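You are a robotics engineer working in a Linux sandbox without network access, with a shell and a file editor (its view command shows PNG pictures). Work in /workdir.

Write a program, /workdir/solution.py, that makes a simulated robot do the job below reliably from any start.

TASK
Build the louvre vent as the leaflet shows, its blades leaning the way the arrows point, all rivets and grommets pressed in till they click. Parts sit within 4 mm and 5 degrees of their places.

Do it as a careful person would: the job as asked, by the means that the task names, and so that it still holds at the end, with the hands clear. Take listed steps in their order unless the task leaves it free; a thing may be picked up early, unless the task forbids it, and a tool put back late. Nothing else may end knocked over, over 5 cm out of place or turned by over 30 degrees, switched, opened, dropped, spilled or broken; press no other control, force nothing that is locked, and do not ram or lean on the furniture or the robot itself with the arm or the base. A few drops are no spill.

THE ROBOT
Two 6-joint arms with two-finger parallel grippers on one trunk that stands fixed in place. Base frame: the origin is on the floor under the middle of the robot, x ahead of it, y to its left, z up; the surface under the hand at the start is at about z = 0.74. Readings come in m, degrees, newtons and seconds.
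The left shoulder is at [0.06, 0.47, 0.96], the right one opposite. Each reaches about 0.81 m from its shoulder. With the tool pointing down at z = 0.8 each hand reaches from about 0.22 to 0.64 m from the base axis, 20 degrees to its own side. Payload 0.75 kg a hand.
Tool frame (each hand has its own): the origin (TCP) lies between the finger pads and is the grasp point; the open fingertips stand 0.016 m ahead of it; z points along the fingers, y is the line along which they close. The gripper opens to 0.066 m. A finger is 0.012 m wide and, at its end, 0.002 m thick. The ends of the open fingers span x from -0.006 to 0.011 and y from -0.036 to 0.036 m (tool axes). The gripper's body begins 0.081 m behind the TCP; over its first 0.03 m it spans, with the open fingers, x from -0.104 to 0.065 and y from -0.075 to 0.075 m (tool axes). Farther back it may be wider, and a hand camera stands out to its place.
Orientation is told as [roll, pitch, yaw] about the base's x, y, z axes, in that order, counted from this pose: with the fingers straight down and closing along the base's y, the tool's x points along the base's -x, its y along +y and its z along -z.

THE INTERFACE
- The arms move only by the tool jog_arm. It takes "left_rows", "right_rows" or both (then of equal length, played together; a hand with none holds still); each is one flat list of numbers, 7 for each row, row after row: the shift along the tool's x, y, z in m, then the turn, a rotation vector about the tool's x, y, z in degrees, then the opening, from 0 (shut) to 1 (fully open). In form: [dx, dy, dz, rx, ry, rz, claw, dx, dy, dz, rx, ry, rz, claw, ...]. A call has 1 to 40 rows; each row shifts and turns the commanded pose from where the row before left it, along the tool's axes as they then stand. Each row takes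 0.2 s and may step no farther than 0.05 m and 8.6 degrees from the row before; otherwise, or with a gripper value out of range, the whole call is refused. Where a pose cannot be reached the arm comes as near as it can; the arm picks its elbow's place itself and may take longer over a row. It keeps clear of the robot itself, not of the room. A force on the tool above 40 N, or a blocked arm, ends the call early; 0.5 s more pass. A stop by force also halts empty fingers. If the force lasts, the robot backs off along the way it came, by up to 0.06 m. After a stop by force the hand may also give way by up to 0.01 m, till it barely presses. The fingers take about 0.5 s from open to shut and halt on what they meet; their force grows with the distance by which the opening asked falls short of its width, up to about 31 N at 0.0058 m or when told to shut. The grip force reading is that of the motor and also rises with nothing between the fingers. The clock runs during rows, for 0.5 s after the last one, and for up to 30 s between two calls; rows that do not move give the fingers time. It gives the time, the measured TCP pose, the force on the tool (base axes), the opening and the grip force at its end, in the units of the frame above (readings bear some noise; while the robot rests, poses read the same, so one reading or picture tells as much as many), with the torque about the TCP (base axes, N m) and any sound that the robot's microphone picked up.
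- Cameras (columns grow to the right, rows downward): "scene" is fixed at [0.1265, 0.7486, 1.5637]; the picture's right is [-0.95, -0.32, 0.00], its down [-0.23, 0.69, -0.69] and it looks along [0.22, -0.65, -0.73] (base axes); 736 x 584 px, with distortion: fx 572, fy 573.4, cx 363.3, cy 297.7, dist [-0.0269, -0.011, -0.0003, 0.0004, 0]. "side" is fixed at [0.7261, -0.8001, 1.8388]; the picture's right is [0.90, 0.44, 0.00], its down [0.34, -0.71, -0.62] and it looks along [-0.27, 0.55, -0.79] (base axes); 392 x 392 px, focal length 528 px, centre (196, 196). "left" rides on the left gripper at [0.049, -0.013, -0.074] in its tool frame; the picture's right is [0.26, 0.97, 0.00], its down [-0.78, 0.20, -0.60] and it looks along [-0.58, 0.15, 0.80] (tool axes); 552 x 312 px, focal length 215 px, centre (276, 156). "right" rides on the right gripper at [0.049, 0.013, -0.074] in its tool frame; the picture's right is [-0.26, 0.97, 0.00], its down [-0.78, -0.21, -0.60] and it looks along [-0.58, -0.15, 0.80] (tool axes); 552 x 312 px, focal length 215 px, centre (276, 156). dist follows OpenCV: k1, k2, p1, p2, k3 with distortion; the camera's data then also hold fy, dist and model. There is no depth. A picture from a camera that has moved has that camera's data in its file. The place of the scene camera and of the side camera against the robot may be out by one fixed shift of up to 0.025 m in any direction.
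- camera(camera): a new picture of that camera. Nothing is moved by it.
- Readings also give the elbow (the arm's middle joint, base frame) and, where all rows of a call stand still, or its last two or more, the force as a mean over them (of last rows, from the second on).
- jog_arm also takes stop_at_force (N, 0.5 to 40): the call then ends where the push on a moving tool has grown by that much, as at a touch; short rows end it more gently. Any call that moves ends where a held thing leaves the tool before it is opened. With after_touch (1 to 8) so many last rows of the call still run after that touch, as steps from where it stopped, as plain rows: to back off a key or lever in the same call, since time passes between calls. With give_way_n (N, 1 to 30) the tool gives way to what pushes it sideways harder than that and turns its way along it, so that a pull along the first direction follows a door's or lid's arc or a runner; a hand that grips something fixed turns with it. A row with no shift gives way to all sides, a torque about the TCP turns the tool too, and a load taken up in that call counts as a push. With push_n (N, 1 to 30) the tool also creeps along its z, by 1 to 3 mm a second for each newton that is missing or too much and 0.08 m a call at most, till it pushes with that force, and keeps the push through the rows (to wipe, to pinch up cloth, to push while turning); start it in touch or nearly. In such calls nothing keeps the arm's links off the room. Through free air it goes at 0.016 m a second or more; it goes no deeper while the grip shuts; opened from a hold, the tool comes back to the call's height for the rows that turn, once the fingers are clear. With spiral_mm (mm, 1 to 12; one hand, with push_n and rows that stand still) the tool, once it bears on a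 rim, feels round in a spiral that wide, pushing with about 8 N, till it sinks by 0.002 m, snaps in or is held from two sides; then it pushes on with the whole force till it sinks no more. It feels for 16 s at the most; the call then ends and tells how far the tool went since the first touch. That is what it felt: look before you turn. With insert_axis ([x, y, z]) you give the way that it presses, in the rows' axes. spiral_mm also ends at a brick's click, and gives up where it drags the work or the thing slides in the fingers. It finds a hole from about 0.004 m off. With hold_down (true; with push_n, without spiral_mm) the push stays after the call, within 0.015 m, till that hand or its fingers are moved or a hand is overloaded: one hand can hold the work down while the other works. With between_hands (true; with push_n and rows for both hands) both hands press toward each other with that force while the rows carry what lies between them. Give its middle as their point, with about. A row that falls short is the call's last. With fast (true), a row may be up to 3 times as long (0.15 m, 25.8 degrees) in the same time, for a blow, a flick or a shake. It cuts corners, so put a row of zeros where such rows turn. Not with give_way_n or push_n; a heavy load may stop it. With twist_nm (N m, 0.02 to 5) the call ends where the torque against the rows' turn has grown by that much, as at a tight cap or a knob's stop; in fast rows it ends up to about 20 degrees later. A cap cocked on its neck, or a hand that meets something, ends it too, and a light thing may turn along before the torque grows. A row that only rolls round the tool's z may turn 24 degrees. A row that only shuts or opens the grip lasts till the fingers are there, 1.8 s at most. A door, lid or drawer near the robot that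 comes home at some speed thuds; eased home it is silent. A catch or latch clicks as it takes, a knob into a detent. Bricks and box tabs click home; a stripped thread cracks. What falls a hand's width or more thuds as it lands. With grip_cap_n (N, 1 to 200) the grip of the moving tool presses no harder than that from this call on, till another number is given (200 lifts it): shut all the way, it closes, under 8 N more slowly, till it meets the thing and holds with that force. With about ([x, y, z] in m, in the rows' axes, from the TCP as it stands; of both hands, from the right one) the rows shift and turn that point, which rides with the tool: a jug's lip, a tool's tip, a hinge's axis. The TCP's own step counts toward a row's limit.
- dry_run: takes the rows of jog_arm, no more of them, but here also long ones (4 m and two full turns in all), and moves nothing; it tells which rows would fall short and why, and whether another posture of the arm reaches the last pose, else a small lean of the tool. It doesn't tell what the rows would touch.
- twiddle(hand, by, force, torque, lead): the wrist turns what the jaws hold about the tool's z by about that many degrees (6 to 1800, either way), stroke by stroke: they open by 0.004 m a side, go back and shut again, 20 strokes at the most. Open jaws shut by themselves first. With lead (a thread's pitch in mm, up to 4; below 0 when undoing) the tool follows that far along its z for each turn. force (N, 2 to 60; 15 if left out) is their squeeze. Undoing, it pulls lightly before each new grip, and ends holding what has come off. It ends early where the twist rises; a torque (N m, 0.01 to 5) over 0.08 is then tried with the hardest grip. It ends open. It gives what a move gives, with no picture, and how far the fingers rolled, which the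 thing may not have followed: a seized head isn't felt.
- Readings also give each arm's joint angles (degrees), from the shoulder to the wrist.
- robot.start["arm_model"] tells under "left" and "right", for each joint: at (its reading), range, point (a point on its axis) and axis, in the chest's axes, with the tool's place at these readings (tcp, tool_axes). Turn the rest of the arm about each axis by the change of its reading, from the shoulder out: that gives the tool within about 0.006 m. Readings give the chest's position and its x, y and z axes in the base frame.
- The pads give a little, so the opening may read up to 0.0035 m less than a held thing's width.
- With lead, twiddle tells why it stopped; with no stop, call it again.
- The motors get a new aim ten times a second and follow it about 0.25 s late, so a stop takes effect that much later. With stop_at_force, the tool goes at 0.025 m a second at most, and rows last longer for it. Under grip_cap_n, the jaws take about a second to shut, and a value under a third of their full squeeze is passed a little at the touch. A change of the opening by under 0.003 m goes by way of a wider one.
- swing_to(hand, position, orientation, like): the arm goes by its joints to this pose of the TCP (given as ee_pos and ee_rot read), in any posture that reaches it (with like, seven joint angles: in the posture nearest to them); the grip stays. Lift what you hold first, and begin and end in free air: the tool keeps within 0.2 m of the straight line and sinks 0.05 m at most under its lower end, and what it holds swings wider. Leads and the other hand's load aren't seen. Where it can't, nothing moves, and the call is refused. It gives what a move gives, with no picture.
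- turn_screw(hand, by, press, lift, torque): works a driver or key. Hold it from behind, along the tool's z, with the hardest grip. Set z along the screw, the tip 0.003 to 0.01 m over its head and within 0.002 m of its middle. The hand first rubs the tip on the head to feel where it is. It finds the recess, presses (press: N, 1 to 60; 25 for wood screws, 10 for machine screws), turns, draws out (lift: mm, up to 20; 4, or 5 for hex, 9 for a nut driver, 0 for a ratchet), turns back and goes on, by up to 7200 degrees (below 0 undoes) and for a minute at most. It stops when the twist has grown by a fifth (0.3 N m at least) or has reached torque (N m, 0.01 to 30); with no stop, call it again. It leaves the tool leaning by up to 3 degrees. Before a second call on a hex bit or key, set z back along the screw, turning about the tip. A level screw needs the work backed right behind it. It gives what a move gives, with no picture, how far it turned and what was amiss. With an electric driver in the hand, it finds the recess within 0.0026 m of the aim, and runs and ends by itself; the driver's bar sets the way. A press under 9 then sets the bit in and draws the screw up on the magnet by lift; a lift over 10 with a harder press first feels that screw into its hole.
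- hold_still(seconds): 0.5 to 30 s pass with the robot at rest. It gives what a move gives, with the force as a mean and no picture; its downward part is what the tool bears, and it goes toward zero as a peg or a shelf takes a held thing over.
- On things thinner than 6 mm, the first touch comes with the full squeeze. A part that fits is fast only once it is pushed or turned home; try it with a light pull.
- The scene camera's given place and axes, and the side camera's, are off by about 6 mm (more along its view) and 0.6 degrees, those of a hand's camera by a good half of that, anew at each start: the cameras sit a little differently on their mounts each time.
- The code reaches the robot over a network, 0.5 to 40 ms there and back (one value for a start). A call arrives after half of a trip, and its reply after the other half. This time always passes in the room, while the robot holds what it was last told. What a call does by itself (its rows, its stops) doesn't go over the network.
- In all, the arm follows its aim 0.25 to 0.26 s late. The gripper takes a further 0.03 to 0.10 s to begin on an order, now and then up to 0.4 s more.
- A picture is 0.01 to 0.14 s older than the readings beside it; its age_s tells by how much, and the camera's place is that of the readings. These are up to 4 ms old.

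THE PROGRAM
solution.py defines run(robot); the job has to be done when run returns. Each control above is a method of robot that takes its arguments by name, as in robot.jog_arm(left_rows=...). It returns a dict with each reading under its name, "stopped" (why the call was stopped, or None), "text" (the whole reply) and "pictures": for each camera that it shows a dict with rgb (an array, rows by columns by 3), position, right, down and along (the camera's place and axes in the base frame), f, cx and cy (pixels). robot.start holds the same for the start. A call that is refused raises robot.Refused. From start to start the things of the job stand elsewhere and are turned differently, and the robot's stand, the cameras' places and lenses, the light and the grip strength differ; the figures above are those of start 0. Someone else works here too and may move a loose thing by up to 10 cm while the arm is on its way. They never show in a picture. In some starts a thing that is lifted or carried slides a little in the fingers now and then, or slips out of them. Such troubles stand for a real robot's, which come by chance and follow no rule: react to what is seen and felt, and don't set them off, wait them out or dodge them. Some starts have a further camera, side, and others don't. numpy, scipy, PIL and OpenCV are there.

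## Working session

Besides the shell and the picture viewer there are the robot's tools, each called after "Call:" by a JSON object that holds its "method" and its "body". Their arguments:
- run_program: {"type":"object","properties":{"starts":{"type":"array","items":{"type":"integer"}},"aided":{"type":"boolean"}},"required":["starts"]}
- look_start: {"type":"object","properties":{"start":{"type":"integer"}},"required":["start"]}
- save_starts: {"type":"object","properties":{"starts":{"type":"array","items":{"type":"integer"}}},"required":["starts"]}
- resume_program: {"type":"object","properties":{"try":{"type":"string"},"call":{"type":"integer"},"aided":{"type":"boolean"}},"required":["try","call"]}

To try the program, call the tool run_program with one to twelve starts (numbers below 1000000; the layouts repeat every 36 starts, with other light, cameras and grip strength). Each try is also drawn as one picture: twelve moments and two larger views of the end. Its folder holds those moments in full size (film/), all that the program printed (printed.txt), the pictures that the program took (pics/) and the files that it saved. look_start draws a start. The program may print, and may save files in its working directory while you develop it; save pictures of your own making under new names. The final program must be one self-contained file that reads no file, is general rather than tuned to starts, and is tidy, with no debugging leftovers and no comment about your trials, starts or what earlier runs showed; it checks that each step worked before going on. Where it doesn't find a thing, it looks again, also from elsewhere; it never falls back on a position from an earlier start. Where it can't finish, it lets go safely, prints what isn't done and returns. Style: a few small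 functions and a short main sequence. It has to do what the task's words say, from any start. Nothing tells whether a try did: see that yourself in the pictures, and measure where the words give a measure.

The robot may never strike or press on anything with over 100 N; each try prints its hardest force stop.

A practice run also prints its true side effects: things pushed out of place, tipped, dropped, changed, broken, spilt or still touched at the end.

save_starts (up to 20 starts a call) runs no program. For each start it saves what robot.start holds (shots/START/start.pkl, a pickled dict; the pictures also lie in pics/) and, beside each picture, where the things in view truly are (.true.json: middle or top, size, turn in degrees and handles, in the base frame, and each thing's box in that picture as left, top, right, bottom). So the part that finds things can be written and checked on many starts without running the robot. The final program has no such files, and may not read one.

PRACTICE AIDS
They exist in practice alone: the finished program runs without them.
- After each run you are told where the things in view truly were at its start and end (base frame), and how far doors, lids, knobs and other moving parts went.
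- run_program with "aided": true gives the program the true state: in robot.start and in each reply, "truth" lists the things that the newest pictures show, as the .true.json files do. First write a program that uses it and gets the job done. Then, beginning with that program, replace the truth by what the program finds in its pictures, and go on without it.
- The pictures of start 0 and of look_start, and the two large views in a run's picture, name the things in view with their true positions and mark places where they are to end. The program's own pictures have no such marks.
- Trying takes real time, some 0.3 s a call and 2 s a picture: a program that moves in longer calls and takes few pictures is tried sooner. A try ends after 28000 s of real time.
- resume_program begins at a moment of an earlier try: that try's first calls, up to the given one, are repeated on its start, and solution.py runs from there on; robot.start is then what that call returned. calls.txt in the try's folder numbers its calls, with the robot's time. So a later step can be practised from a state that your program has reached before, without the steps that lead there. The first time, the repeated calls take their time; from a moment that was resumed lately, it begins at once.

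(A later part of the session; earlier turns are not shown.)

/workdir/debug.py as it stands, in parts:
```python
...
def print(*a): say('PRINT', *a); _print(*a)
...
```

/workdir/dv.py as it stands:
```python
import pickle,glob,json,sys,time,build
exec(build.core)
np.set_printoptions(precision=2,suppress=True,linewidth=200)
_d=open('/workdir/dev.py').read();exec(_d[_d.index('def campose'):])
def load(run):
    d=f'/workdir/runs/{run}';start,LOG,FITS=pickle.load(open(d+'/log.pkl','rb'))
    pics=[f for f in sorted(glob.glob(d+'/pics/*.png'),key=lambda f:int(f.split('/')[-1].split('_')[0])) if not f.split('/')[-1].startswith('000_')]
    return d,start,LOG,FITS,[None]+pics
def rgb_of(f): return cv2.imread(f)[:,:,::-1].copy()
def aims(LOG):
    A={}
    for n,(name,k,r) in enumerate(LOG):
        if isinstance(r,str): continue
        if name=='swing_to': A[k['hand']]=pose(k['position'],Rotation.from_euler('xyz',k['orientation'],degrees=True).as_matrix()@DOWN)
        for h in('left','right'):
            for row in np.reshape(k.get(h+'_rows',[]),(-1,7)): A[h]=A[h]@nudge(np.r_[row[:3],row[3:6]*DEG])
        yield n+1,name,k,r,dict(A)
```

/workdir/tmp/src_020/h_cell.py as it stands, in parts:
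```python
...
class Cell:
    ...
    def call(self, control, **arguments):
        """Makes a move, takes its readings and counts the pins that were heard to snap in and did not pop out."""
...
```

Call:
{"method": "run_program", "body": {"starts": [181,182,183,184,185,186,187,188,189,190,191,192]}}

```text
start 181: the program ran to its end; ended at 1564 s after 1089 calls; force stops 0; side effects: none; picture: runs/020_start181/film.png
truly, at the start (base frame, m): insect screen middle [0.617, -0.215, 0.761], turned -90.0 degrees; slotted blade comb middle [0.42, 0.07, 0.775], turned 0.0 degrees; slotted blade comb middle [0.365, 0.07, 0.775], turned 0.0 degrees; louvre blade middle [0.355, -0.215, 0.775], turned -90.0 degrees; louvre blade middle [0.386, -0.215, 0.775], turned -90.0 degrees; louvre blade middle [0.417, -0.215, 0.775], turned -90.0 degrees; louvre blade middle [0.448, -0.215, 0.775], turned -90.0 degrees; louvre blade middle [0.479, -0.215, 0.775], turned -90.0 degrees; louvre blade middle [0.51, -0.215, 0.775], turned -90.0 degrees; face frame middle [0.583, 0.32, 0.77], turned 91.0 degrees; push rivet middle [0.526, 0.46, 0.763], turned -63.0 degrees; rubber grommet middle [0.37, 0.425, 0.768], turned -90.0 degrees; push rivet middle [0.371, 0.209, 0.763], turned -79.0 degrees; rubber grommet middle [0.37, 0.37, 0.768], turned -90.0 degrees; push rivet middle [0.321, 0.248, 0.751], turned -130.0 degrees; rubber grommet middle [0.37, 0.315, 0.768], turned -90.0 degrees
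truly, at the end (base frame, m): insect screen middle [0.578, 0.077, 0.771], turned -91.0 degrees; slotted blade comb middle [0.577, -0.01, 0.789], turned -91.0 degrees; slotted blade comb middle [0.579, 0.162, 0.789], turned -91.0 degrees; louvre blade middle [0.587, 0.076, 0.804], turned -91.0 degrees; louvre blade middle [0.611, 0.075, 0.804], turned -91.0 degrees; louvre blade middle [0.635, 0.077, 0.804], turned -91.0 degrees; louvre blade middle [0.515, 0.077, 0.804], turned -91.0 degrees; louvre blade middle [0.539, 0.077, 0.804], turned -91.0 degrees; louvre blade middle [0.563, 0.075, 0.804], turned -91.0 degrees; face frame middle [0.578, 0.077, 0.823], turned -91.0 degrees; push rivet middle [0.672, 0.013, 0.816], turned -21.0 degrees; rubber grommet middle [0.525, 0.199, 0.764], turned 104.0 degrees; push rivet middle [0.674, 0.137, 0.816], turned -111.0 degrees; rubber grommet middle [0.635, 0.198, 0.764], turned 151.0 degrees; push rivet middle [0.484, 0.015, 0.816], turned -144.0 degrees; push rivet middle [0.486, 0.139, 0.816], turned 5.0 degrees

start 182: the program ran to its end; ended at 1400 s after 931 calls; force stops 0; side effects: none; picture: runs/020_start182/film.png
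truly, at the start (base frame, m): insect screen middle [0.567, -0.215, 0.761], turned -90.0 degrees; slotted blade comb middle [0.37, 0.07, 0.775], turned 0.0 degrees; slotted blade comb middle [0.315, 0.07, 0.775], turned 0.0 degrees; louvre blade middle [0.305, -0.215, 0.775], turned -90.0 degrees; louvre blade middle [0.336, -0.215, 0.775], turned -90.0 degrees; louvre blade middle [0.367, -0.215, 0.775], turned -90.0 degrees; louvre blade middle [0.398, -0.215, 0.775], turned -90.0 degrees; louvre blade middle [0.429, -0.215, 0.775], turned -90.0 degrees; louvre blade middle [0.46, -0.215, 0.775], turned -90.0 degrees; face frame middle [0.578, 0.431, 0.768], turned -180.0 degrees; push rivet middle [0.429, 0.416, 0.763], turned 77.0 degrees; rubber grommet middle [0.32, 0.425, 0.768], turned -90.0 degrees; push rivet middle [0.432, 0.505, 0.751], turned 80.0 degrees; rubber grommet middle [0.32, 0.37, 0.768], turned -90.0 degrees; push rivet middle [0.454, 0.359, 0.763], turned 13.0 degrees; rubber grommet middle [0.32, 0.315, 0.768], turned -90.0 degrees
truly, at the end (base frame, m): insect screen middle [0.529, 0.08, 0.771], turned -91.0 degrees; slotted blade comb middle [0.528, -0.005, 0.789], turned -90.0 degrees; slotted blade comb middle [0.528, 0.166, 0.789], turned -90.0 degrees; louvre blade middle [0.536, 0.08, 0.804], turned 90.0 degrees; louvre blade middle [0.56, 0.08, 0.804], turned -90.0 degrees; louvre blade middle [0.584, 0.081, 0.804], turned -90.0 degrees; louvre blade middle [0.464, 0.082, 0.804], turned -90.0 degrees; louvre blade middle [0.488, 0.079, 0.804], turned -90.0 degrees; louvre blade middle [0.512, 0.079, 0.804], turned -90.0 degrees; face frame middle [0.527, 0.079, 0.823], turned -90.0 degrees; rubber grommet middle [0.474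, 0.202, 0.764], turned -46.0 degrees; push rivet middle [0.435, 0.142, 0.816], turned 109.0 degrees; rubber grommet middle [0.584, 0.201, 0.764], turned -58.0 degrees; push rivet middle [0.434, 0.018, 0.816], turned -61.0 degrees; rubber grommet middle [0.473, -0.042, 0.764], turned -45.0 degrees; push rivet middle [0.623, 0.141, 0.816], turned 71.0 degrees
the right arm lost its hold; that was attempt 1

start 183: the program ran to its end; ended at 1390 s after 804 calls; force stops 0; side effects: none; picture: runs/020_start183/film.png
truly, at the start (base frame, m): insect screen middle [0.567, -0.215, 0.761], turned -90.0 degrees; slotted blade comb middle [0.37, 0.07, 0.775], turned 0.0 degrees; slotted blade comb middle [0.315, 0.07, 0.775], turned 0.0 degrees; louvre blade middle [0.305, -0.215, 0.775], turned -90.0 degrees; louvre blade middle [0.336, -0.215, 0.775], turned -90.0 degrees; louvre blade middle [0.367, -0.215, 0.775], turned -90.0 degrees; louvre blade middle [0.398, -0.215, 0.775], turned -90.0 degrees; louvre blade middle [0.429, -0.215, 0.775], turned -90.0 degrees; louvre blade middle [0.46, -0.215, 0.775], turned -90.0 degrees; face frame middle [0.535, 0.355, 0.77], turned -90.0 degrees; push rivet middle [0.298, 0.198, 0.763], turned 118.0 degrees; rubber grommet middle [0.32, 0.425, 0.768], turned -90.0 degrees; push rivet middle [0.307, 0.458, 0.763], turned 154.0 degrees; rubber grommet middle [0.32, 0.37, 0.768], turned -90.0 degrees; push rivet middle [0.413, 0.358, 0.759], turned 88.0 degrees; rubber grommet middle [0.32, 0.315, 0.768], turned -90.0 degrees
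truly, at the end (base frame, m): insect screen middle [0.521, 0.074, 0.771], turned -90.0 degrees; slotted blade comb middle [0.52, -0.012, 0.789], turned -90.0 degrees; slotted blade comb middle [0.519, 0.161, 0.789], turned -90.0 degrees; louvre blade middle [0.301, -0.212, 0.775], turned -90.0 degrees; louvre blade middle [0.322, -0.237, 0.78], turned -96.0 degrees; louvre blade middle [0.576, 0.075, 0.804], turned -90.0 degrees; louvre blade middle [0.456, 0.073, 0.804], turned -90.0 degrees; louvre blade middle [0.48, 0.074, 0.804], turned -90.0 degrees; louvre blade middle [0.504, 0.074, 0.804], turned -90.0 degrees; face frame middle [0.532, 0.359, 0.77], turned -90.0 degrees; rubber grommet middle [0.465, 0.196, 0.764], turned -48.0 degrees; push rivet middle [0.369, 0.429, 0.765], turned 156.0 degrees; rubber grommet middle [0.575, 0.197, 0.764], turned -59.0 degrees; push rivet middle [0.369, 0.373, 0.765], turned 177.0 degrees; rubber grommet middle [0.466, -0.048, 0.764], turned -45.0 degrees; push rivet middle [0.37, 0.264, 0.765], turned -18.0 degrees
the right arm lost its hold; that was attempt 1
the blade is not where it was; that was attempt 2
the blade could not be brought to its place; that was attempt 3
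the blade is not where it was; that was attempt 4
the blade is not where it was; that was attempt 5
the blade is not where it was; that was attempt 6
the blade is not where it was; that was attempt 7
Not done, because the blade is not where it was: fit blades, fit frame, fit rivets

start 184: the program ran to its end; ended at 1478 s after 983 calls; force stops 0; side effects: none; picture: runs/020_start184/film.png
truly, at the start (base frame, m): insect screen middle [0.567, -0.215, 0.761], turned -90.0 degrees; slotted blade comb middle [0.37, 0.07, 0.775], turned 0.0 degrees; slotted blade comb middle [0.315, 0.07, 0.775], turned 0.0 degrees; louvre blade middle [0.305, -0.215, 0.775], turned -90.0 degrees; louvre blade middle [0.336, -0.215, 0.775], turned -90.0 degrees; louvre blade middle [0.367, -0.215, 0.775], turned -90.0 degrees; louvre blade middle [0.398, -0.215, 0.775], turned -90.0 degrees; louvre blade middle [0.429, -0.215, 0.775], turned -90.0 degrees; louvre blade middle [0.46, -0.215, 0.775], turned -90.0 degrees; face frame middle [0.531, 0.383, 0.77], turned 89.0 degrees; push rivet middle [0.334, 0.507, 0.751], turned 62.0 degrees; rubber grommet middle [0.32, 0.425, 0.768], turned -90.0 degrees; push rivet middle [0.396, 0.194, 0.763], turned -102.0 degrees; rubber grommet middle [0.32, 0.37, 0.768], turned -90.0 degrees; push rivet middle [0.289, 0.484, 0.751], turned 21.0 degrees; rubber grommet middle [0.32, 0.315, 0.768], turned -90.0 degrees
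truly, at the end (base frame, m): insect screen middle [0.525, 0.073, 0.771], turned -88.0 degrees; slotted blade comb middle [0.528, -0.014, 0.789], turned -88.0 degrees; slotted blade comb middle [0.522, 0.158, 0.789], turned -88.0 degrees; louvre blade middle [0.534, 0.073, 0.804], turned -88.0 degrees; louvre blade middle [0.558, 0.074, 0.804], turned -88.0 degrees; louvre blade middle [0.582, 0.075, 0.804], turned -88.0 degrees; louvre blade middle [0.462, 0.069, 0.804], turned -88.0 degrees; louvre blade middle [0.486, 0.07, 0.804], turned -88.0 degrees; louvre blade middle [0.51, 0.071, 0.804], turned -88.0 degrees; face frame middle [0.525, 0.072, 0.823], turned -88.0 degrees; push rivet middle [0.622, 0.014, 0.816], turned 154.0 degrees; rubber grommet middle [0.466, 0.193, 0.764], turned -11.0 degrees; push rivet middle [0.43, 0.131, 0.816], turned -84.0 degrees; rubber grommet middle [0.576, 0.197, 0.764], turned -45.0 degrees; push rivet middle [0.618, 0.138, 0.816], turned -105.0 degrees; rubber grommet middle [0.475, -0.051, 0.764], turned -27.0 degrees

start 185: the program ran to its end; ended at 1370 s after 940 calls; force stops 0; side effects: none; picture: runs/020_start185/film.png
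truly, at the start (base frame, m): insect screen middle [0.617, -0.315, 0.761], turned -90.0 degrees; slotted blade comb middle [0.42, -0.03, 0.775], turned 0.0 degrees; slotted blade comb middle [0.365, -0.03, 0.775], turned 0.0 degrees; louvre blade middle [0.355, -0.315, 0.775], turned -90.0 degrees; louvre blade middle [0.386, -0.315, 0.775], turned -90.0 degrees; louvre blade middle [0.417, -0.315, 0.775], turned -90.0 degrees; louvre blade middle [0.448, -0.315, 0.775], turned -90.0 degrees; louvre blade middle [0.479, -0.315, 0.775], turned -90.0 degrees; louvre blade middle [0.51, -0.315, 0.775], turned -90.0 degrees; face frame middle [0.585, 0.255, 0.77], turned -90.0 degrees; push rivet middle [0.324, 0.344, 0.751], turned 156.0 degrees; rubber grommet middle [0.37, 0.325, 0.768], turned -90.0 degrees; push rivet middle [0.414, 0.11, 0.763], turned -121.0 degrees; rubber grommet middle [0.37, 0.27, 0.768], turned -90.0 degrees; push rivet middle [0.337, 0.161, 0.763], turned 140.0 degrees; rubber grommet middle [0.37, 0.215, 0.768], turned -90.0 degrees
truly, at the end (base frame, m): insect screen middle [0.579, -0.026, 0.771], turned -87.0 degrees; slotted blade comb middle [0.584, -0.11, 0.789], turned -87.0 degrees; slotted blade comb middle [0.574, 0.06, 0.789], turned -86.0 degrees; louvre blade middle [0.588, -0.026, 0.804], turned -86.0 degrees; louvre blade middle [0.612, -0.025, 0.804], turned -86.0 degrees; louvre blade middle [0.636, -0.023, 0.804], turned -86.0 degrees; louvre blade middle [0.516, -0.03, 0.804], turned -86.0 degrees; louvre blade middle [0.54, -0.029, 0.804], turned -86.0 degrees; louvre blade middle [0.564, -0.028, 0.804], turned -86.0 degrees; face frame middle [0.578, -0.026, 0.823], turned -87.0 degrees; push rivet middle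 [0.669, 0.042, 0.816], turned -95.0 degrees; rubber grommet middle [0.517, 0.093, 0.764], turned -56.0 degrees; push rivet middle [0.489, -0.093, 0.816], turned -171.0 degrees; rubber grommet middle [0.627, 0.099, 0.764], turned -59.0 degrees; push rivet middle [0.677, -0.082, 0.816], turned 84.0 degrees; rubber grommet middle [0.531, -0.151, 0.764], turned -67.0 degrees

start 186: the program ran to its end; ended at 1688 s after 1138 calls; force stops 1, the hardest at 40 N; side effects: none; picture: runs/020_start186/film.png
truly, at the start (base frame, m): insect screen middle [0.667, -0.315, 0.761], turned -90.0 degrees; slotted blade comb middle [0.47, -0.03, 0.775], turned 0.0 degrees; slotted blade comb middle [0.415, -0.03, 0.775], turned 0.0 degrees; louvre blade middle [0.405, -0.315, 0.775], turned -90.0 degrees; louvre blade middle [0.436, -0.315, 0.775], turned -90.0 degrees; louvre blade middle [0.467, -0.315, 0.775], turned -90.0 degrees; louvre blade middle [0.498, -0.315, 0.775], turned -90.0 degrees; louvre blade middle [0.529, -0.315, 0.775], turned -90.0 degrees; louvre blade middle [0.56, -0.315, 0.775], turned -90.0 degrees; face frame middle [0.639, 0.33, 0.77], turned 8.0 degrees; push rivet middle [0.515, 0.149, 0.763], turned -61.0 degrees; rubber grommet middle [0.42, 0.325, 0.768], turned -90.0 degrees; push rivet middle [0.387, 0.024, 0.763], turned 179.0 degrees; rubber grommet middle [0.42, 0.27, 0.768], turned -90.0 degrees; push rivet middle [0.4, 0.386, 0.751], turned 99.0 degrees; rubber grommet middle [0.42, 0.215, 0.768], turned -90.0 degrees
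truly, at the end (base frame, m): insect screen middle [0.626, -0.03, 0.771], turned -90.0 degrees; slotted blade comb middle [0.625, -0.115, 0.789], turned -90.0 degrees; slotted blade comb middle [0.625, 0.057, 0.789], turned -90.0 degrees; louvre blade middle [0.634, -0.03, 0.804], turned -90.0 degrees; louvre blade middle [0.658, -0.03, 0.804], turned -90.0 degrees; louvre blade middle [0.682, -0.03, 0.804], turned -90.0 degrees; louvre blade middle [0.562, -0.029, 0.804], turned -90.0 degrees; louvre blade middle [0.586, -0.029, 0.804], turned -90.0 degrees; louvre blade middle [0.61, -0.03, 0.804], turned -90.0 degrees; face frame middle [0.625, -0.029, 0.823], turned -90.0 degrees; push rivet middle [0.72, -0.091, 0.816], turned -120.0 degrees; rubber grommet middle [0.572, 0.093, 0.764], turned -60.0 degrees; push rivet middle [0.72, 0.033, 0.816], turned 109.0 degrees; rubber grommet middle [0.682, 0.093, 0.764], turned -58.0 degrees; push rivet middle [0.532, -0.091, 0.816], turned 56.0 degrees; rubber grommet middle [0.571, -0.151, 0.764], turned -60.0 degrees
the left arm lost its hold; that was attempt 1
the right arm lost its hold; that was attempt 2
the left arm was stopped; that was attempt 3

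start 187: the program ran to its end; ended at 2160 s after 1498 calls; force stops 0; side effects: none; picture: runs/020_start187/film.png
truly, at the start (base frame, m): insect screen middle [0.567, -0.315, 0.761], turned -90.0 degrees; slotted blade comb middle [0.37, -0.03, 0.775], turned 0.0 degrees; slotted blade comb middle [0.315, -0.03, 0.775], turned 0.0 degrees; louvre blade middle [0.305, -0.315, 0.775], turned -90.0 degrees; louvre blade middle [0.336, -0.315, 0.775], turned -90.0 degrees; louvre blade middle [0.367, -0.315, 0.775], turned -90.0 degrees; louvre blade middle [0.398, -0.315, 0.775], turned -90.0 degrees; louvre blade middle [0.429, -0.315, 0.775], turned -90.0 degrees; louvre blade middle [0.46, -0.315, 0.775], turned -90.0 degrees; face frame middle [0.55, 0.239, 0.77], turned 6.0 degrees; push rivet middle [0.412, 0.287, 0.763], turned 17.0 degrees; rubber grommet middle [0.32, 0.325, 0.768], turned -90.0 degrees; push rivet middle [0.289, 0.281, 0.763], turned 165.0 degrees; rubber grommet middle [0.32, 0.27, 0.768], turned -90.0 degrees; push rivet middle [0.32, 0.383, 0.751], turned -113.0 degrees; rubber grommet middle [0.32, 0.215, 0.768], turned -90.0 degrees
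truly, at the end (base frame, m): insect screen middle [0.527, -0.028, 0.771], turned -90.0 degrees; slotted blade comb middle [0.528, -0.115, 0.789], turned -89.0 degrees; slotted blade comb middle [0.527, 0.058, 0.789], turned -89.0 degrees; louvre blade middle [0.536, -0.028, 0.804], turned -89.0 degrees; louvre blade middle [0.56, -0.027, 0.804], turned -89.0 degrees; louvre blade middle [0.584, -0.027, 0.804], turned -89.0 degrees; louvre blade middle [0.464, -0.029, 0.804], turned -89.0 degrees; louvre blade middle [0.488, -0.028, 0.804], turned -89.0 degrees; louvre blade middle [0.512, -0.03, 0.804], turned -89.0 degrees; face frame middle [0.527, -0.029, 0.823], turned -89.0 degrees; push rivet middle [0.434, -0.091, 0.816], turned -58.0 degrees; rubber grommet middle [0.471, 0.093, 0.764], turned -59.0 degrees; push rivet middle [0.622, -0.089, 0.816], turned 30.0 degrees; rubber grommet middle [0.581, 0.094, 0.764], turned -44.0 degrees; push rivet middle [0.621, 0.035, 0.816], turned -106.0 degrees; rubber grommet middle [0.474, -0.151, 0.764], turned -45.0 degrees
the rivet does not go in; that was attempt 1
the rivet does not go in; that was attempt 2
the rivet is not where it was; that was attempt 3

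start 188: the program ran to its end; ended at 1364 s after 982 calls; force stops 0; side effects: none; picture: runs/020_start188/film.png
truly, at the start (base frame, m): insect screen middle [0.617, -0.415, 0.761], turned -90.0 degrees; slotted blade comb middle [0.42, -0.13, 0.775], turned 0.0 degrees; slotted blade comb middle [0.365, -0.13, 0.775], turned 0.0 degrees; louvre blade middle [0.355, -0.415, 0.775], turned -90.0 degrees; louvre blade middle [0.386, -0.415, 0.775], turned -90.0 degrees; louvre blade middle [0.417, -0.415, 0.775], turned -90.0 degrees; louvre blade middle [0.448, -0.415, 0.775], turned -90.0 degrees; louvre blade middle [0.479, -0.415, 0.775], turned -90.0 degrees; louvre blade middle [0.51, -0.415, 0.775], turned -90.0 degrees; face frame middle [0.585, 0.155, 0.77], turned -90.0 degrees; push rivet middle [0.389, 0.274, 0.751], turned -18.0 degrees; rubber grommet middle [0.37, 0.225, 0.768], turned -90.0 degrees; push rivet middle [0.447, 0.313, 0.751], turned 141.0 degrees; rubber grommet middle [0.37, 0.17, 0.768], turned -90.0 degrees; push rivet middle [0.453, 0.251, 0.763], turned 159.0 degrees; rubber grommet middle [0.37, 0.115, 0.768], turned -90.0 degrees
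truly, at the end (base frame, m): insect screen middle [0.575, -0.131, 0.771], turned -91.0 degrees; slotted blade comb middle [0.572, -0.217, 0.789], turned -91.0 degrees; slotted blade comb middle [0.575, -0.045, 0.789], turned -91.0 degrees; louvre blade middle [0.582, -0.131, 0.804], turned -91.0 degrees; louvre blade middle [0.606, -0.131, 0.804], turned -91.0 degrees; louvre blade middle [0.63, -0.131, 0.804], turned -91.0 degrees; louvre blade middle [0.51, -0.131, 0.804], turned -91.0 degrees; louvre blade middle [0.534, -0.131, 0.804], turned -91.0 degrees; louvre blade middle [0.558, -0.132, 0.804], turned -91.0 degrees; face frame middle [0.574, -0.131, 0.823], turned -91.0 degrees; rubber grommet middle [0.521, -0.008, 0.764], turned -123.0 degrees; rubber grommet middle [0.631, -0.01, 0.764], turned -33.0 degrees; push rivet middle [0.481, -0.067, 0.816], turned 67.0 degrees; rubber grommet middle [0.518, -0.252, 0.764], turned -90.0 degrees; push rivet middle [0.668, -0.194, 0.816], turned 71.0 degrees; rubber grommet middle [0.628, -0.254, 0.764], turned -77.0 degrees

start 189: the program ran to its end; ended at 1573 s after 1085 calls; force stops 0; side effects: none; picture: runs/020_start189/film.png
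truly, at the start (base frame, m): insect screen middle [0.567, -0.315, 0.761], turned -90.0 degrees; slotted blade comb middle [0.37, -0.03, 0.775], turned 0.0 degrees; slotted blade comb middle [0.315, -0.03, 0.775], turned 0.0 degrees; louvre blade middle [0.305, -0.315, 0.775], turned -90.0 degrees; louvre blade middle [0.336, -0.315, 0.775], turned -90.0 degrees; louvre blade middle [0.367, -0.315, 0.775], turned -90.0 degrees; louvre blade middle [0.398, -0.315, 0.775], turned -90.0 degrees; louvre blade middle [0.429, -0.315, 0.775], turned -90.0 degrees; louvre blade middle [0.46, -0.315, 0.775], turned -90.0 degrees; face frame middle [0.508, 0.348, 0.77], turned -86.0 degrees; push rivet middle [0.325, 0.414, 0.751], turned -168.0 degrees; rubber grommet middle [0.32, 0.325, 0.768], turned -90.0 degrees; push rivet middle [0.27, 0.408, 0.751], turned 5.0 degrees; rubber grommet middle [0.32, 0.27, 0.768], turned -90.0 degrees; push rivet middle [0.304, 0.084, 0.763], turned 84.0 degrees; rubber grommet middle [0.32, 0.215, 0.768], turned -90.0 degrees
truly, at the end (base frame, m): insect screen middle [0.526, -0.025, 0.771], turned -90.0 degrees; slotted blade comb middle [0.526, -0.11, 0.789], turned -91.0 degrees; slotted blade comb middle [0.527, 0.061, 0.789], turned -91.0 degrees; louvre blade middle [0.535, -0.025, 0.804], turned -91.0 degrees; louvre blade middle [0.559, -0.025, 0.804], turned -91.0 degrees; louvre blade middle [0.583, -0.026, 0.804], turned -91.0 degrees; louvre blade middle [0.463, -0.025, 0.804], turned -91.0 degrees; louvre blade middle [0.487, -0.024, 0.804], turned -91.0 degrees; louvre blade middle [0.511, -0.024, 0.804], turned -91.0 degrees; face frame middle [0.526, -0.024, 0.823], turned -91.0 degrees; push rivet middle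 [0.62, -0.088, 0.816], turned 42.0 degrees; rubber grommet middle [0.473, 0.098, 0.764], turned -63.0 degrees; push rivet middle [0.621, 0.036, 0.816], turned -72.0 degrees; rubber grommet middle [0.583, 0.097, 0.764], turned -60.0 degrees; push rivet middle [0.432, -0.086, 0.816], turned 39.0 degrees; rubber grommet middle [0.471, -0.146, 0.764], turned -60.0 degrees

start 190: the program ran to its end; ended at 1897 s after 1043 calls; force stops 0; side effects: none; picture: runs/020_start190/film.png
truly, at the start (base frame, m): insect screen middle [0.567, -0.315, 0.761], turned -90.0 degrees; slotted blade comb middle [0.37, -0.03, 0.775], turned 0.0 degrees; slotted blade comb middle [0.315, -0.03, 0.775], turned 0.0 degrees; louvre blade middle [0.305, -0.315, 0.775], turned -90.0 degrees; louvre blade middle [0.336, -0.315, 0.775], turned -90.0 degrees; louvre blade middle [0.367, -0.315, 0.775], turned -90.0 degrees; louvre blade middle [0.398, -0.315, 0.775], turned -90.0 degrees; louvre blade middle [0.429, -0.315, 0.775], turned -90.0 degrees; louvre blade middle [0.46, -0.315, 0.775], turned -90.0 degrees; face frame middle [0.52, 0.32, 0.77], turned 92.0 degrees; push rivet middle [0.276, 0.022, 0.751], turned -118.0 degrees; rubber grommet middle [0.32, 0.325, 0.768], turned -90.0 degrees; push rivet middle [0.647, 0.164, 0.763], turned 151.0 degrees; rubber grommet middle [0.32, 0.27, 0.768], turned -90.0 degrees; push rivet middle [0.282, 0.135, 0.763], turned -105.0 degrees; rubber grommet middle [0.32, 0.215, 0.768], turned -90.0 degrees
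truly, at the end (base frame, m): insect screen middle [0.528, -0.024, 0.771], turned -90.0 degrees; slotted blade comb middle [0.526, -0.11, 0.789], turned -90.0 degrees; slotted blade comb middle [0.527, 0.061, 0.789], turned -90.0 degrees; louvre blade middle [0.535, -0.025, 0.804], turned -90.0 degrees; louvre blade middle [0.559, -0.024, 0.804], turned -90.0 degrees; louvre blade middle [0.583, -0.025, 0.804], turned -90.0 degrees; louvre blade middle [0.463, -0.023, 0.804], turned -90.0 degrees; louvre blade middle [0.487, -0.025, 0.804], turned -90.0 degrees; louvre blade middle [0.511, -0.023, 0.804], turned -90.0 degrees; face frame middle [0.527, -0.024, 0.823], turned -90.0 degrees; push rivet middle [0.433, -0.086, 0.816], turned -105.0 degrees; rubber grommet middle [0.473, 0.098, 0.764], turned -75.0 degrees; push rivet middle [0.651, 0.17, 0.763], turned 151.0 degrees; rubber grommet middle [0.583, 0.098, 0.764], turned -44.0 degrees; push rivet middle [0.378, 0.331, 0.765], turned -70.0 degrees; rubber grommet middle [0.472, -0.146, 0.764], turned -91.0 degrees
the rivet was not found; that was attempt 1
the rivet was not found; that was attempt 2
the rivet was not found; that was attempt 3
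the rivet was not found; that was attempt 4
the rivet was not found; that was attempt 5
the rivet was not found; that was attempt 6
the rivet was not found; that was attempt 7
Not done, because the rivet was not found: fit rivets

start 191: the program ran to its end; ended at 1381 s after 926 calls; force stops 0; side effects: none; picture: runs/020_start191/film.png
truly, at the start (base frame, m): insect screen middle [0.567, -0.315, 0.761], turned -90.0 degrees; slotted blade comb middle [0.37, -0.03, 0.775], turned 0.0 degrees; slotted blade comb middle [0.315, -0.03, 0.775], turned 0.0 degrees; louvre blade middle [0.305, -0.315, 0.775], turned -90.0 degrees; louvre blade middle [0.336, -0.315, 0.775], turned -90.0 degrees; louvre blade middle [0.367, -0.315, 0.775], turned -90.0 degrees; louvre blade middle [0.398, -0.315, 0.775], turned -90.0 degrees; louvre blade middle [0.429, -0.315, 0.775], turned -90.0 degrees; louvre blade middle [0.46, -0.315, 0.775], turned -90.0 degrees; face frame middle [0.535, 0.255, 0.77], turned -90.0 degrees; push rivet middle [0.413, 0.216, 0.759], turned 89.0 degrees; rubber grommet middle [0.32, 0.325, 0.768], turned -90.0 degrees; push rivet middle [0.417, 0.384, 0.751], turned 99.0 degrees; rubber grommet middle [0.32, 0.27, 0.768], turned -90.0 degrees; push rivet middle [0.336, 0.424, 0.747], turned -172.0 degrees; rubber grommet middle [0.32, 0.215, 0.768], turned -90.0 degrees
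truly, at the end (base frame, m): insect screen middle [0.527, -0.027, 0.771], turned -90.0 degrees; slotted blade comb middle [0.527, -0.113, 0.789], turned -90.0 degrees; slotted blade comb middle [0.527, 0.058, 0.789], turned -90.0 degrees; louvre blade middle [0.536, -0.029, 0.804], turned -90.0 degrees; louvre blade middle [0.56, -0.028, 0.804], turned -90.0 degrees; louvre blade middle [0.584, -0.029, 0.804], turned -90.0 degrees; louvre blade middle [0.464, -0.028, 0.804], turned -90.0 degrees; louvre blade middle [0.488, -0.027, 0.804], turned -90.0 degrees; louvre blade middle [0.512, -0.027, 0.804], turned -90.0 degrees; face frame middle [0.527, -0.027, 0.823], turned -90.0 degrees; push rivet middle [0.433, -0.09, 0.816], turned 80.0 degrees; rubber grommet middle [0.473, 0.094, 0.764], turned -75.0 degrees; push rivet middle [0.622, 0.033, 0.816], turned 133.0 degrees; rubber grommet middle [0.583, 0.094, 0.764], turned -45.0 degrees; push rivet middle [0.434, 0.034, 0.816], turned 73.0 degrees; rubber grommet middle [0.472, -0.15, 0.764], turned -91.0 degrees

start 192: the program ran to its end; ended at 1494 s after 1009 calls; force stops 0; side effects: none; picture: runs/020_start192/film.png
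truly, at the start (base frame, m): insect screen middle [0.617, -0.265, 0.761], turned -90.0 degrees; slotted blade comb middle [0.42, 0.02, 0.775], turned 0.0 degrees; slotted blade comb middle [0.365, 0.02, 0.775], turned 0.0 degrees; louvre blade middle [0.355, -0.265, 0.775], turned -90.0 degrees; louvre blade middle [0.386, -0.265, 0.775], turned -90.0 degrees; louvre blade middle [0.417, -0.265, 0.775], turned -90.0 degrees; louvre blade middle [0.448, -0.265, 0.775], turned -90.0 degrees; louvre blade middle [0.479, -0.265, 0.775], turned -90.0 degrees; louvre blade middle [0.51, -0.265, 0.775], turned -90.0 degrees; face frame middle [0.574, 0.275, 0.77], turned 88.0 degrees; push rivet middle [0.387, 0.41, 0.763], turned -178.0 degrees; rubber grommet middle [0.37, 0.375, 0.768], turned -90.0 degrees; push rivet middle [0.388, 0.142, 0.763], turned -140.0 degrees; rubber grommet middle [0.37, 0.32, 0.768], turned -90.0 degrees; push rivet middle [0.335, 0.309, 0.763], turned 167.0 degrees; rubber grommet middle [0.37, 0.265, 0.768], turned -90.0 degrees
truly, at the end (base frame, m): insect screen middle [0.575, 0.018, 0.771], turned -90.0 degrees; slotted blade comb middle [0.575, -0.067, 0.789], turned -89.0 degrees; slotted blade comb middle [0.573, 0.105, 0.789], turned -89.0 degrees; louvre blade middle [0.583, 0.02, 0.804], turned -89.0 degrees; louvre blade middle [0.607, 0.019, 0.804], turned -89.0 degrees; louvre blade middle [0.631, 0.02, 0.804], turned -89.0 degrees; louvre blade middle [0.511, 0.018, 0.804], turned -89.0 degrees; louvre blade middle [0.535, 0.018, 0.804], turned -89.0 degrees; louvre blade middle [0.559, 0.017, 0.804], turned -89.0 degrees; face frame middle [0.574, 0.02, 0.823], turned -89.0 degrees; push rivet middle [0.67, -0.042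, 0.816], turned 136.0 degrees; rubber grommet middle [0.519, 0.14, 0.764], turned -46.0 degrees; push rivet middle [0.482, -0.044, 0.816], turned 160.0 degrees; rubber grommet middle [0.629, 0.141, 0.764], turned -46.0 degrees; push rivet middle [0.481, 0.08, 0.816], turned 50.0 degrees; rubber grommet middle [0.521, -0.104, 0.764], turned -28.0 degrees
```

View /workdir/runs/020_start183/film.png

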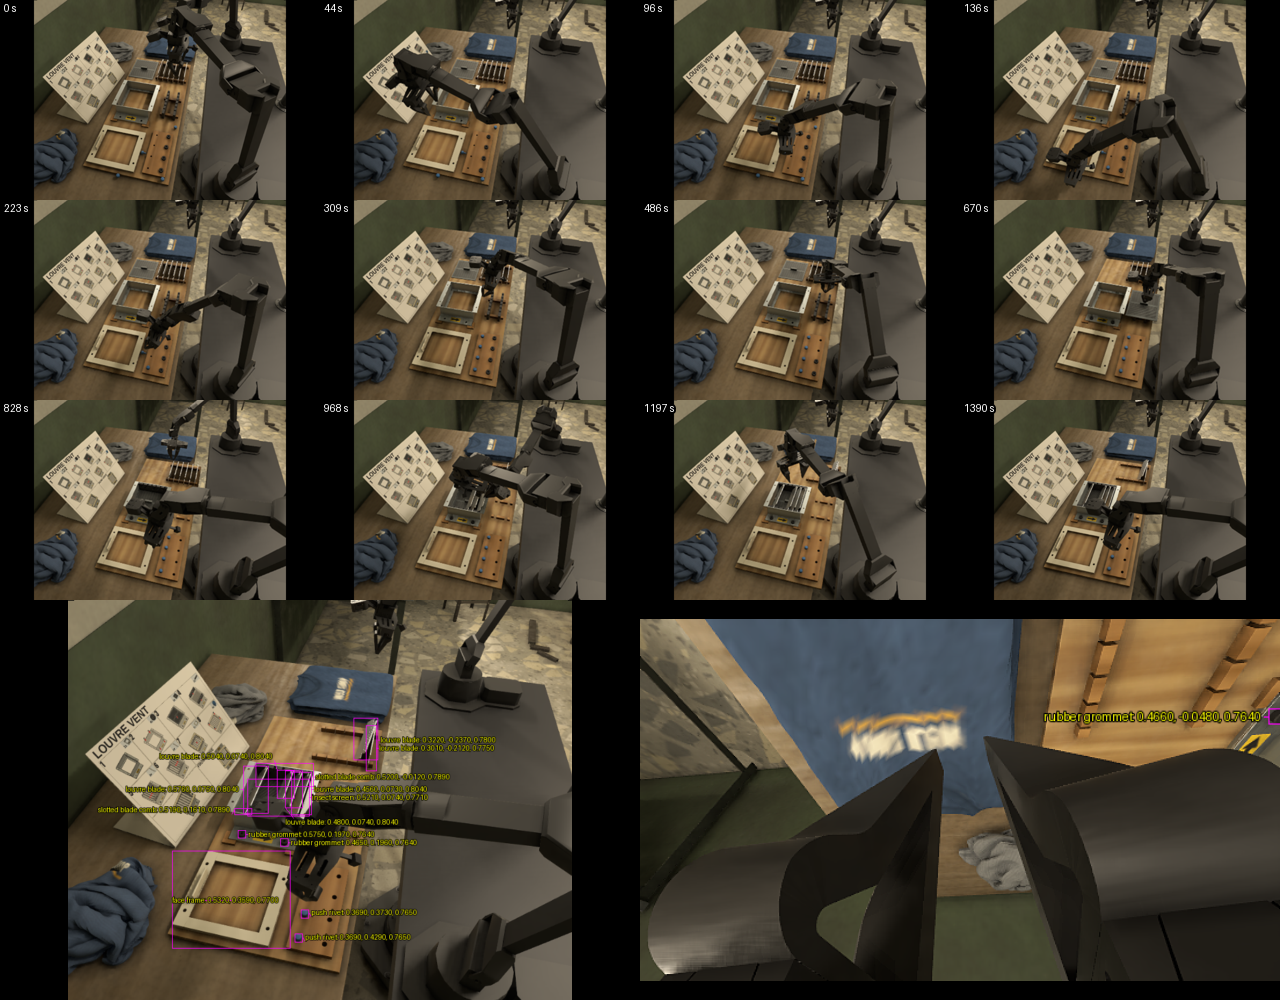

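View /workdir/runs/020_start190/film.png

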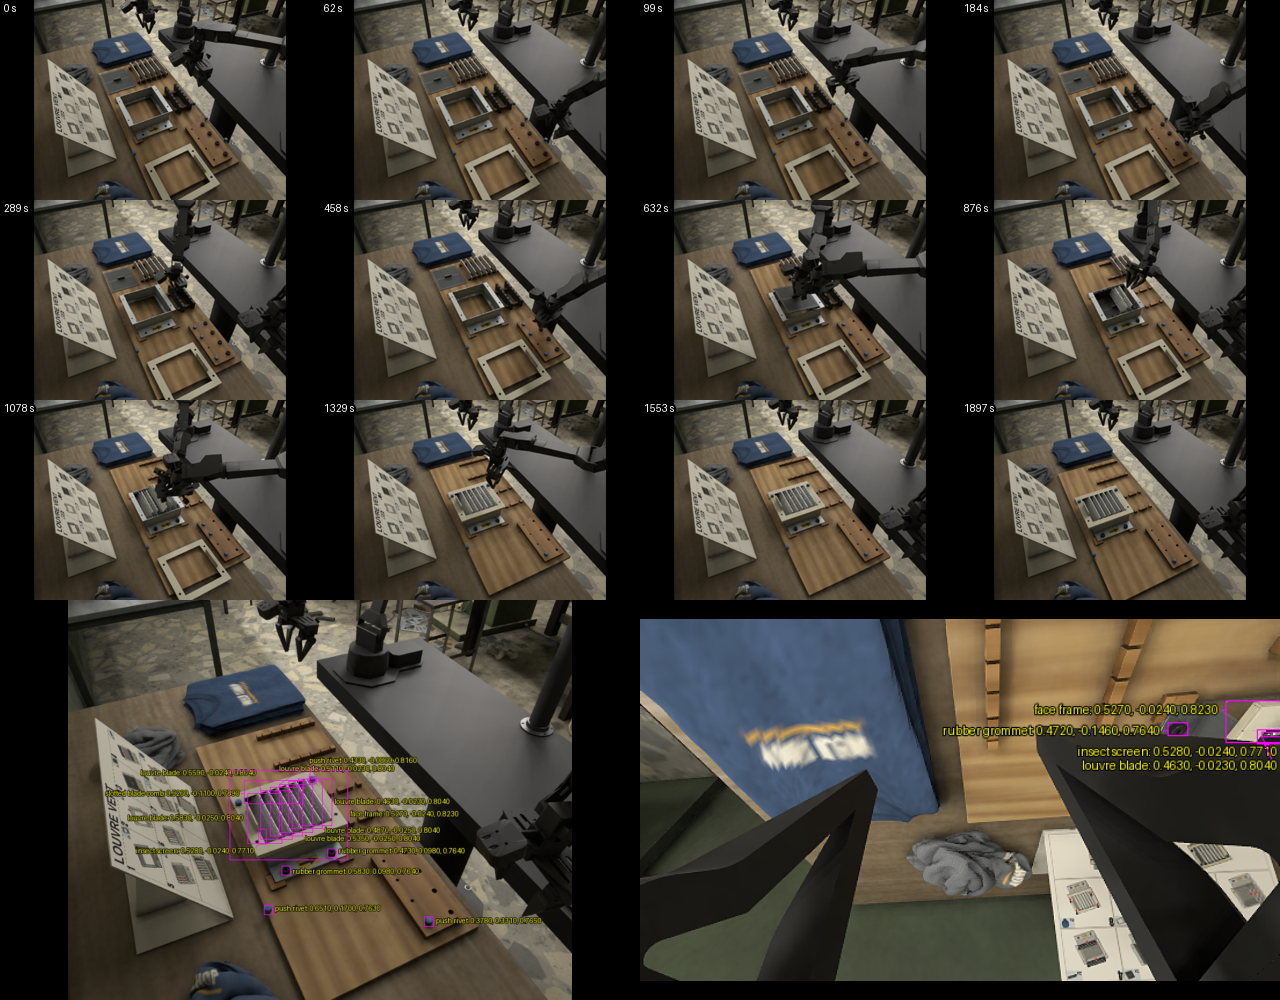

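```bash
cd /workdir; ls runs/020_start183 runs/020_start183/pics | head -20; ls runs/020_start183/pics | wc -l; sed -n 1,12p runs/020_start183/calls.txt | cut -c1-200; cat replay.py | head -60; cat sh.py zm.py
```

```text
runs/020_start183:
calls.txt
film
film.png
pics
printed.txt
solution.py

runs/020_start183/pics:
000_left.json
000_left.png
000_right.json
000_right.png
000_scene.json
000_scene.png
000_side.json
000_side.png
002_left.json
002_left.png
004_right.json
540
1 1.2 s swing_to
2 1.2 s camera
3 2.5 s swing_to
4 2.6 s camera
5 7.8 s jog_arm
6 10.2 s jog_arm
7 10.2 s camera
8 15.6 s jog_arm
9 15.6 s camera
10 19.1 s jog_arm
11 19.1 s camera
12 24.6 s jog_arm
# replay.py run... : replays a try with its own program and records every fit's inputs in tmp/rec_RUN.pkl
import sys,pickle,glob,cv2,numpy as np,time
class End(BaseException): pass
def replay(run):
    d=f'/workdir/runs/{run}';start,LOG,FITS=pickle.load(open(d+'/log.pkl','rb'))
    pics=[f for f in sorted(glob.glob(d+'/pics/*.png'),key=lambda f:int(f.split('/')[-1].split('_')[0])) if not f.split('/')[-1].startswith('000_')]
    src=open(d+'/solution.py').read();src=src[:src.index('# ======')]
    G={};exec(src,G);G['print']=lambda *a:0
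    class R:
        class Refused(Exception): pass
        n=p=0
        def __getattr__(s,name):
            def call(**k):
                if s.n>=len(LOG) or LOG[s.n][0]!=name: raise End
                r=LOG[s.n][2];s.n+=1
                if isinstance(r,str): raise s.Refused(r)
                if name=='camera':
                    r=dict(r,pictures={c:dict(p,rgb=cv2.imread(pics[s.p])[:,:,::-1].copy()) for c,p in r['pictures'].items()});s.p+=1
                return r
            return call
    robot=R();robot.start=start;REC=[];V=G['View'];_fit,_init=V.fit,V.__init__
    def init(self,arm): _init(self,arm);self.number=robot.p
    def fit(self,shape,function,others=(),slack=()):
        b=self.cell.belief;prior,slopes=b.linearise(function);k=G['doubt_of'](0.2,0.1)
        things=self.cell.things;name=next((t.name for t in things if t.shape is shape),'all')
        T=[(t.name,self.place_of(t),getattr(t.carrier,'name',getattr(t.carrier,'hand',None)),t in self.cell.landmarks) for t in things]
        rec=dict(pic=self.number,file=pics[self.number-1],hand=self.arm.hand,name=name,prior=prior,tight=slopes@b.doubt@slopes.T+k,wide=slopes@b.widened(slack)@slopes.T+k if slack else None,
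                 flexed=slopes@b.widened([(self.arm.flex,G['doubt_of'](3,.5))])@slopes.T+k,things=T,other=G['inv'](self.arm.eye())@self.arm.other().pose(),mount=self.arm.mount.value,opening=self.arm.opening,eye=self.arm.eye())
        rec['ok']=_fit(self,shape,function,others,slack);rec['post']=function();REC.append(rec);return rec['ok']
    V.fit,V.__init__=fit,init;t=time.time()
    try: G['run'](robot)
    except End: pass
    print(run,robot.n,'of',len(LOG),len(REC),round(time.time()-t),flush=True);pickle.dump(REC,open(f'/workdir/tmp/rec_{run}.pkl','wb'))
for run in sys.argv[1:]: replay(run)
# sh.py cols scale run:pic[r|p] ... : pictures with fitted outlines (r raw, p prior)
exec(open('dv.py').read())
S={'all':board_shape(),'board':board_shape(),'housing':housing_shape(),**{k.name:k.shape for k in(GROMMET,RIVET,SCREEN,COMB,BLADE,FRAME)}}
ims=[];R={}
for a in sys.argv[3:]:
    if ':' in a: run,a=a.split(':')
    if run not in R: R[run]=load(run)
    d,start,LOG,FITS,pics=R[run]
    n=int(a.rstrip('rp'));F=[f for f in FITS if f[0]==n and f[2] in S and a[-1]!='r'];rgb=rgb_of(pics[n])
    if a[-1]!='p' and any(f[2]=='board' for f in F): F=[f for f in F if f[2]!='all']
    if a[-1]=='p' and any(f[2]=='all' for f in F): F=[f for f in F if f[2]!='board']
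    im=draw(rgb,[(S[f[2]],f[4 if a[-1]=='p' else 5]) for f in F],finger_mask(F[0][7],F[0][6]) if F else None,s=float(sys.argv[2]),gamma=.65)
    cv2.putText(im,f'{run[-3:]} {a} '+' '.join(f'{f[2]}{f[3]:.2f}' for f in F),(3,14),0,.5,(0,255,255));ims.append(im)
sheet(ims,int(sys.argv[1]))
# zm.py cols scale x0 y0 x1 y1 run:pic[r] ... : crops with fitted outlines
exec(open('dv.py').read())
S={'board':board_shape(),'housing':housing_shape(),**{k.name:k.shape for k in(GROMMET,RIVET,SCREEN,COMB,BLADE,FRAME)}}
ims=[];R={};s=float(sys.argv[2]);x0,y0,x1,y1=[int(int(v)*s) for v in sys.argv[3:7]]
for a in sys.argv[7:]:
    if ':' in a: run,a=a.split(':')
    if run not in R: R[run]=load(run)
    d,start,LOG,FITS,pics=R[run]
    n=int(a.rstrip('rp'));F=[f for f in FITS if f[0]==n and f[2] in S and a[-1]!='r'];rgb=rgb_of(pics[n])
    im=draw(rgb,[(S[f[2]],f[4 if a[-1]=='p' else 5]) for f in F],None,s=s,gamma=.6)[y0:y1,x0:x1].copy()
    cv2.putText(im,a,(3,14),0,.5,(0,255,255));ims.append(im)
sheet(ims,int(sys.argv[1]))
```

```bash
cd /workdir && export OMP_NUM_THREADS=1 && cat > rw.py <<'E'
# rw.py run cols scale call... : raw pictures by call number (a-b for ranges)
import sys,glob,cv2,numpy as np
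d='/workdir/runs/'+sys.argv[1];cols=int(sys.argv[2]);s=float(sys.argv[3])
P={int(f.split('/')[-1].split('_')[0]):f for f in glob.glob(d+'/pics/*.png')}
ns=[]
for a in sys.argv[4:]:
    if '-' in a: lo,hi=map(int,a.split('-'));ns+=[n for n in sorted(P) if lo<=n<=hi]
    else: ns.append(int(a))
ims=[]
for n in ns:
    im=cv2.resize(cv2.imread(P[n]),None,fx=s,fy=s,interpolation=cv2.INTER_CUBIC if s>1 else cv2.INTER_AREA);im=(255*(im/255)**.7).astype(np.uint8)
    cv2.putText(im,P[n].split('/')[-1][:-4],(3,14),0,.5,(0,255,255));ims.append(im)
while len(ims)%cols: ims.append(0*ims[0])
cv2.imwrite('/workdir/tmp/a.png',np.vstack([np.hstack(ims[i:i+cols]) for i in range(0,len(ims),cols)]))
print(ns)
E
python3 rw.py 020_start190 4 0.75 11-110; cat runs/020_start190/pics/011_*.json
```

```text
[11, 13, 18, 23, 26, 28, 31, 34, 37, 40, 43, 46, 48, 51, 54, 56, 59, 61, 65, 69, 72, 76, 78, 80, 84, 86, 97, 99]
{"position": [0.4429, 0.0735, 0.9408], "right": [-0.2615, 0.965, -0.0182], "down": [0.7576, 0.2169, 0.6156], "along": [0.598, 0.1472, -0.7878], "f": 215.3, "cx": 276.0, "cy": 156.0, "age_s": 0.028}
```

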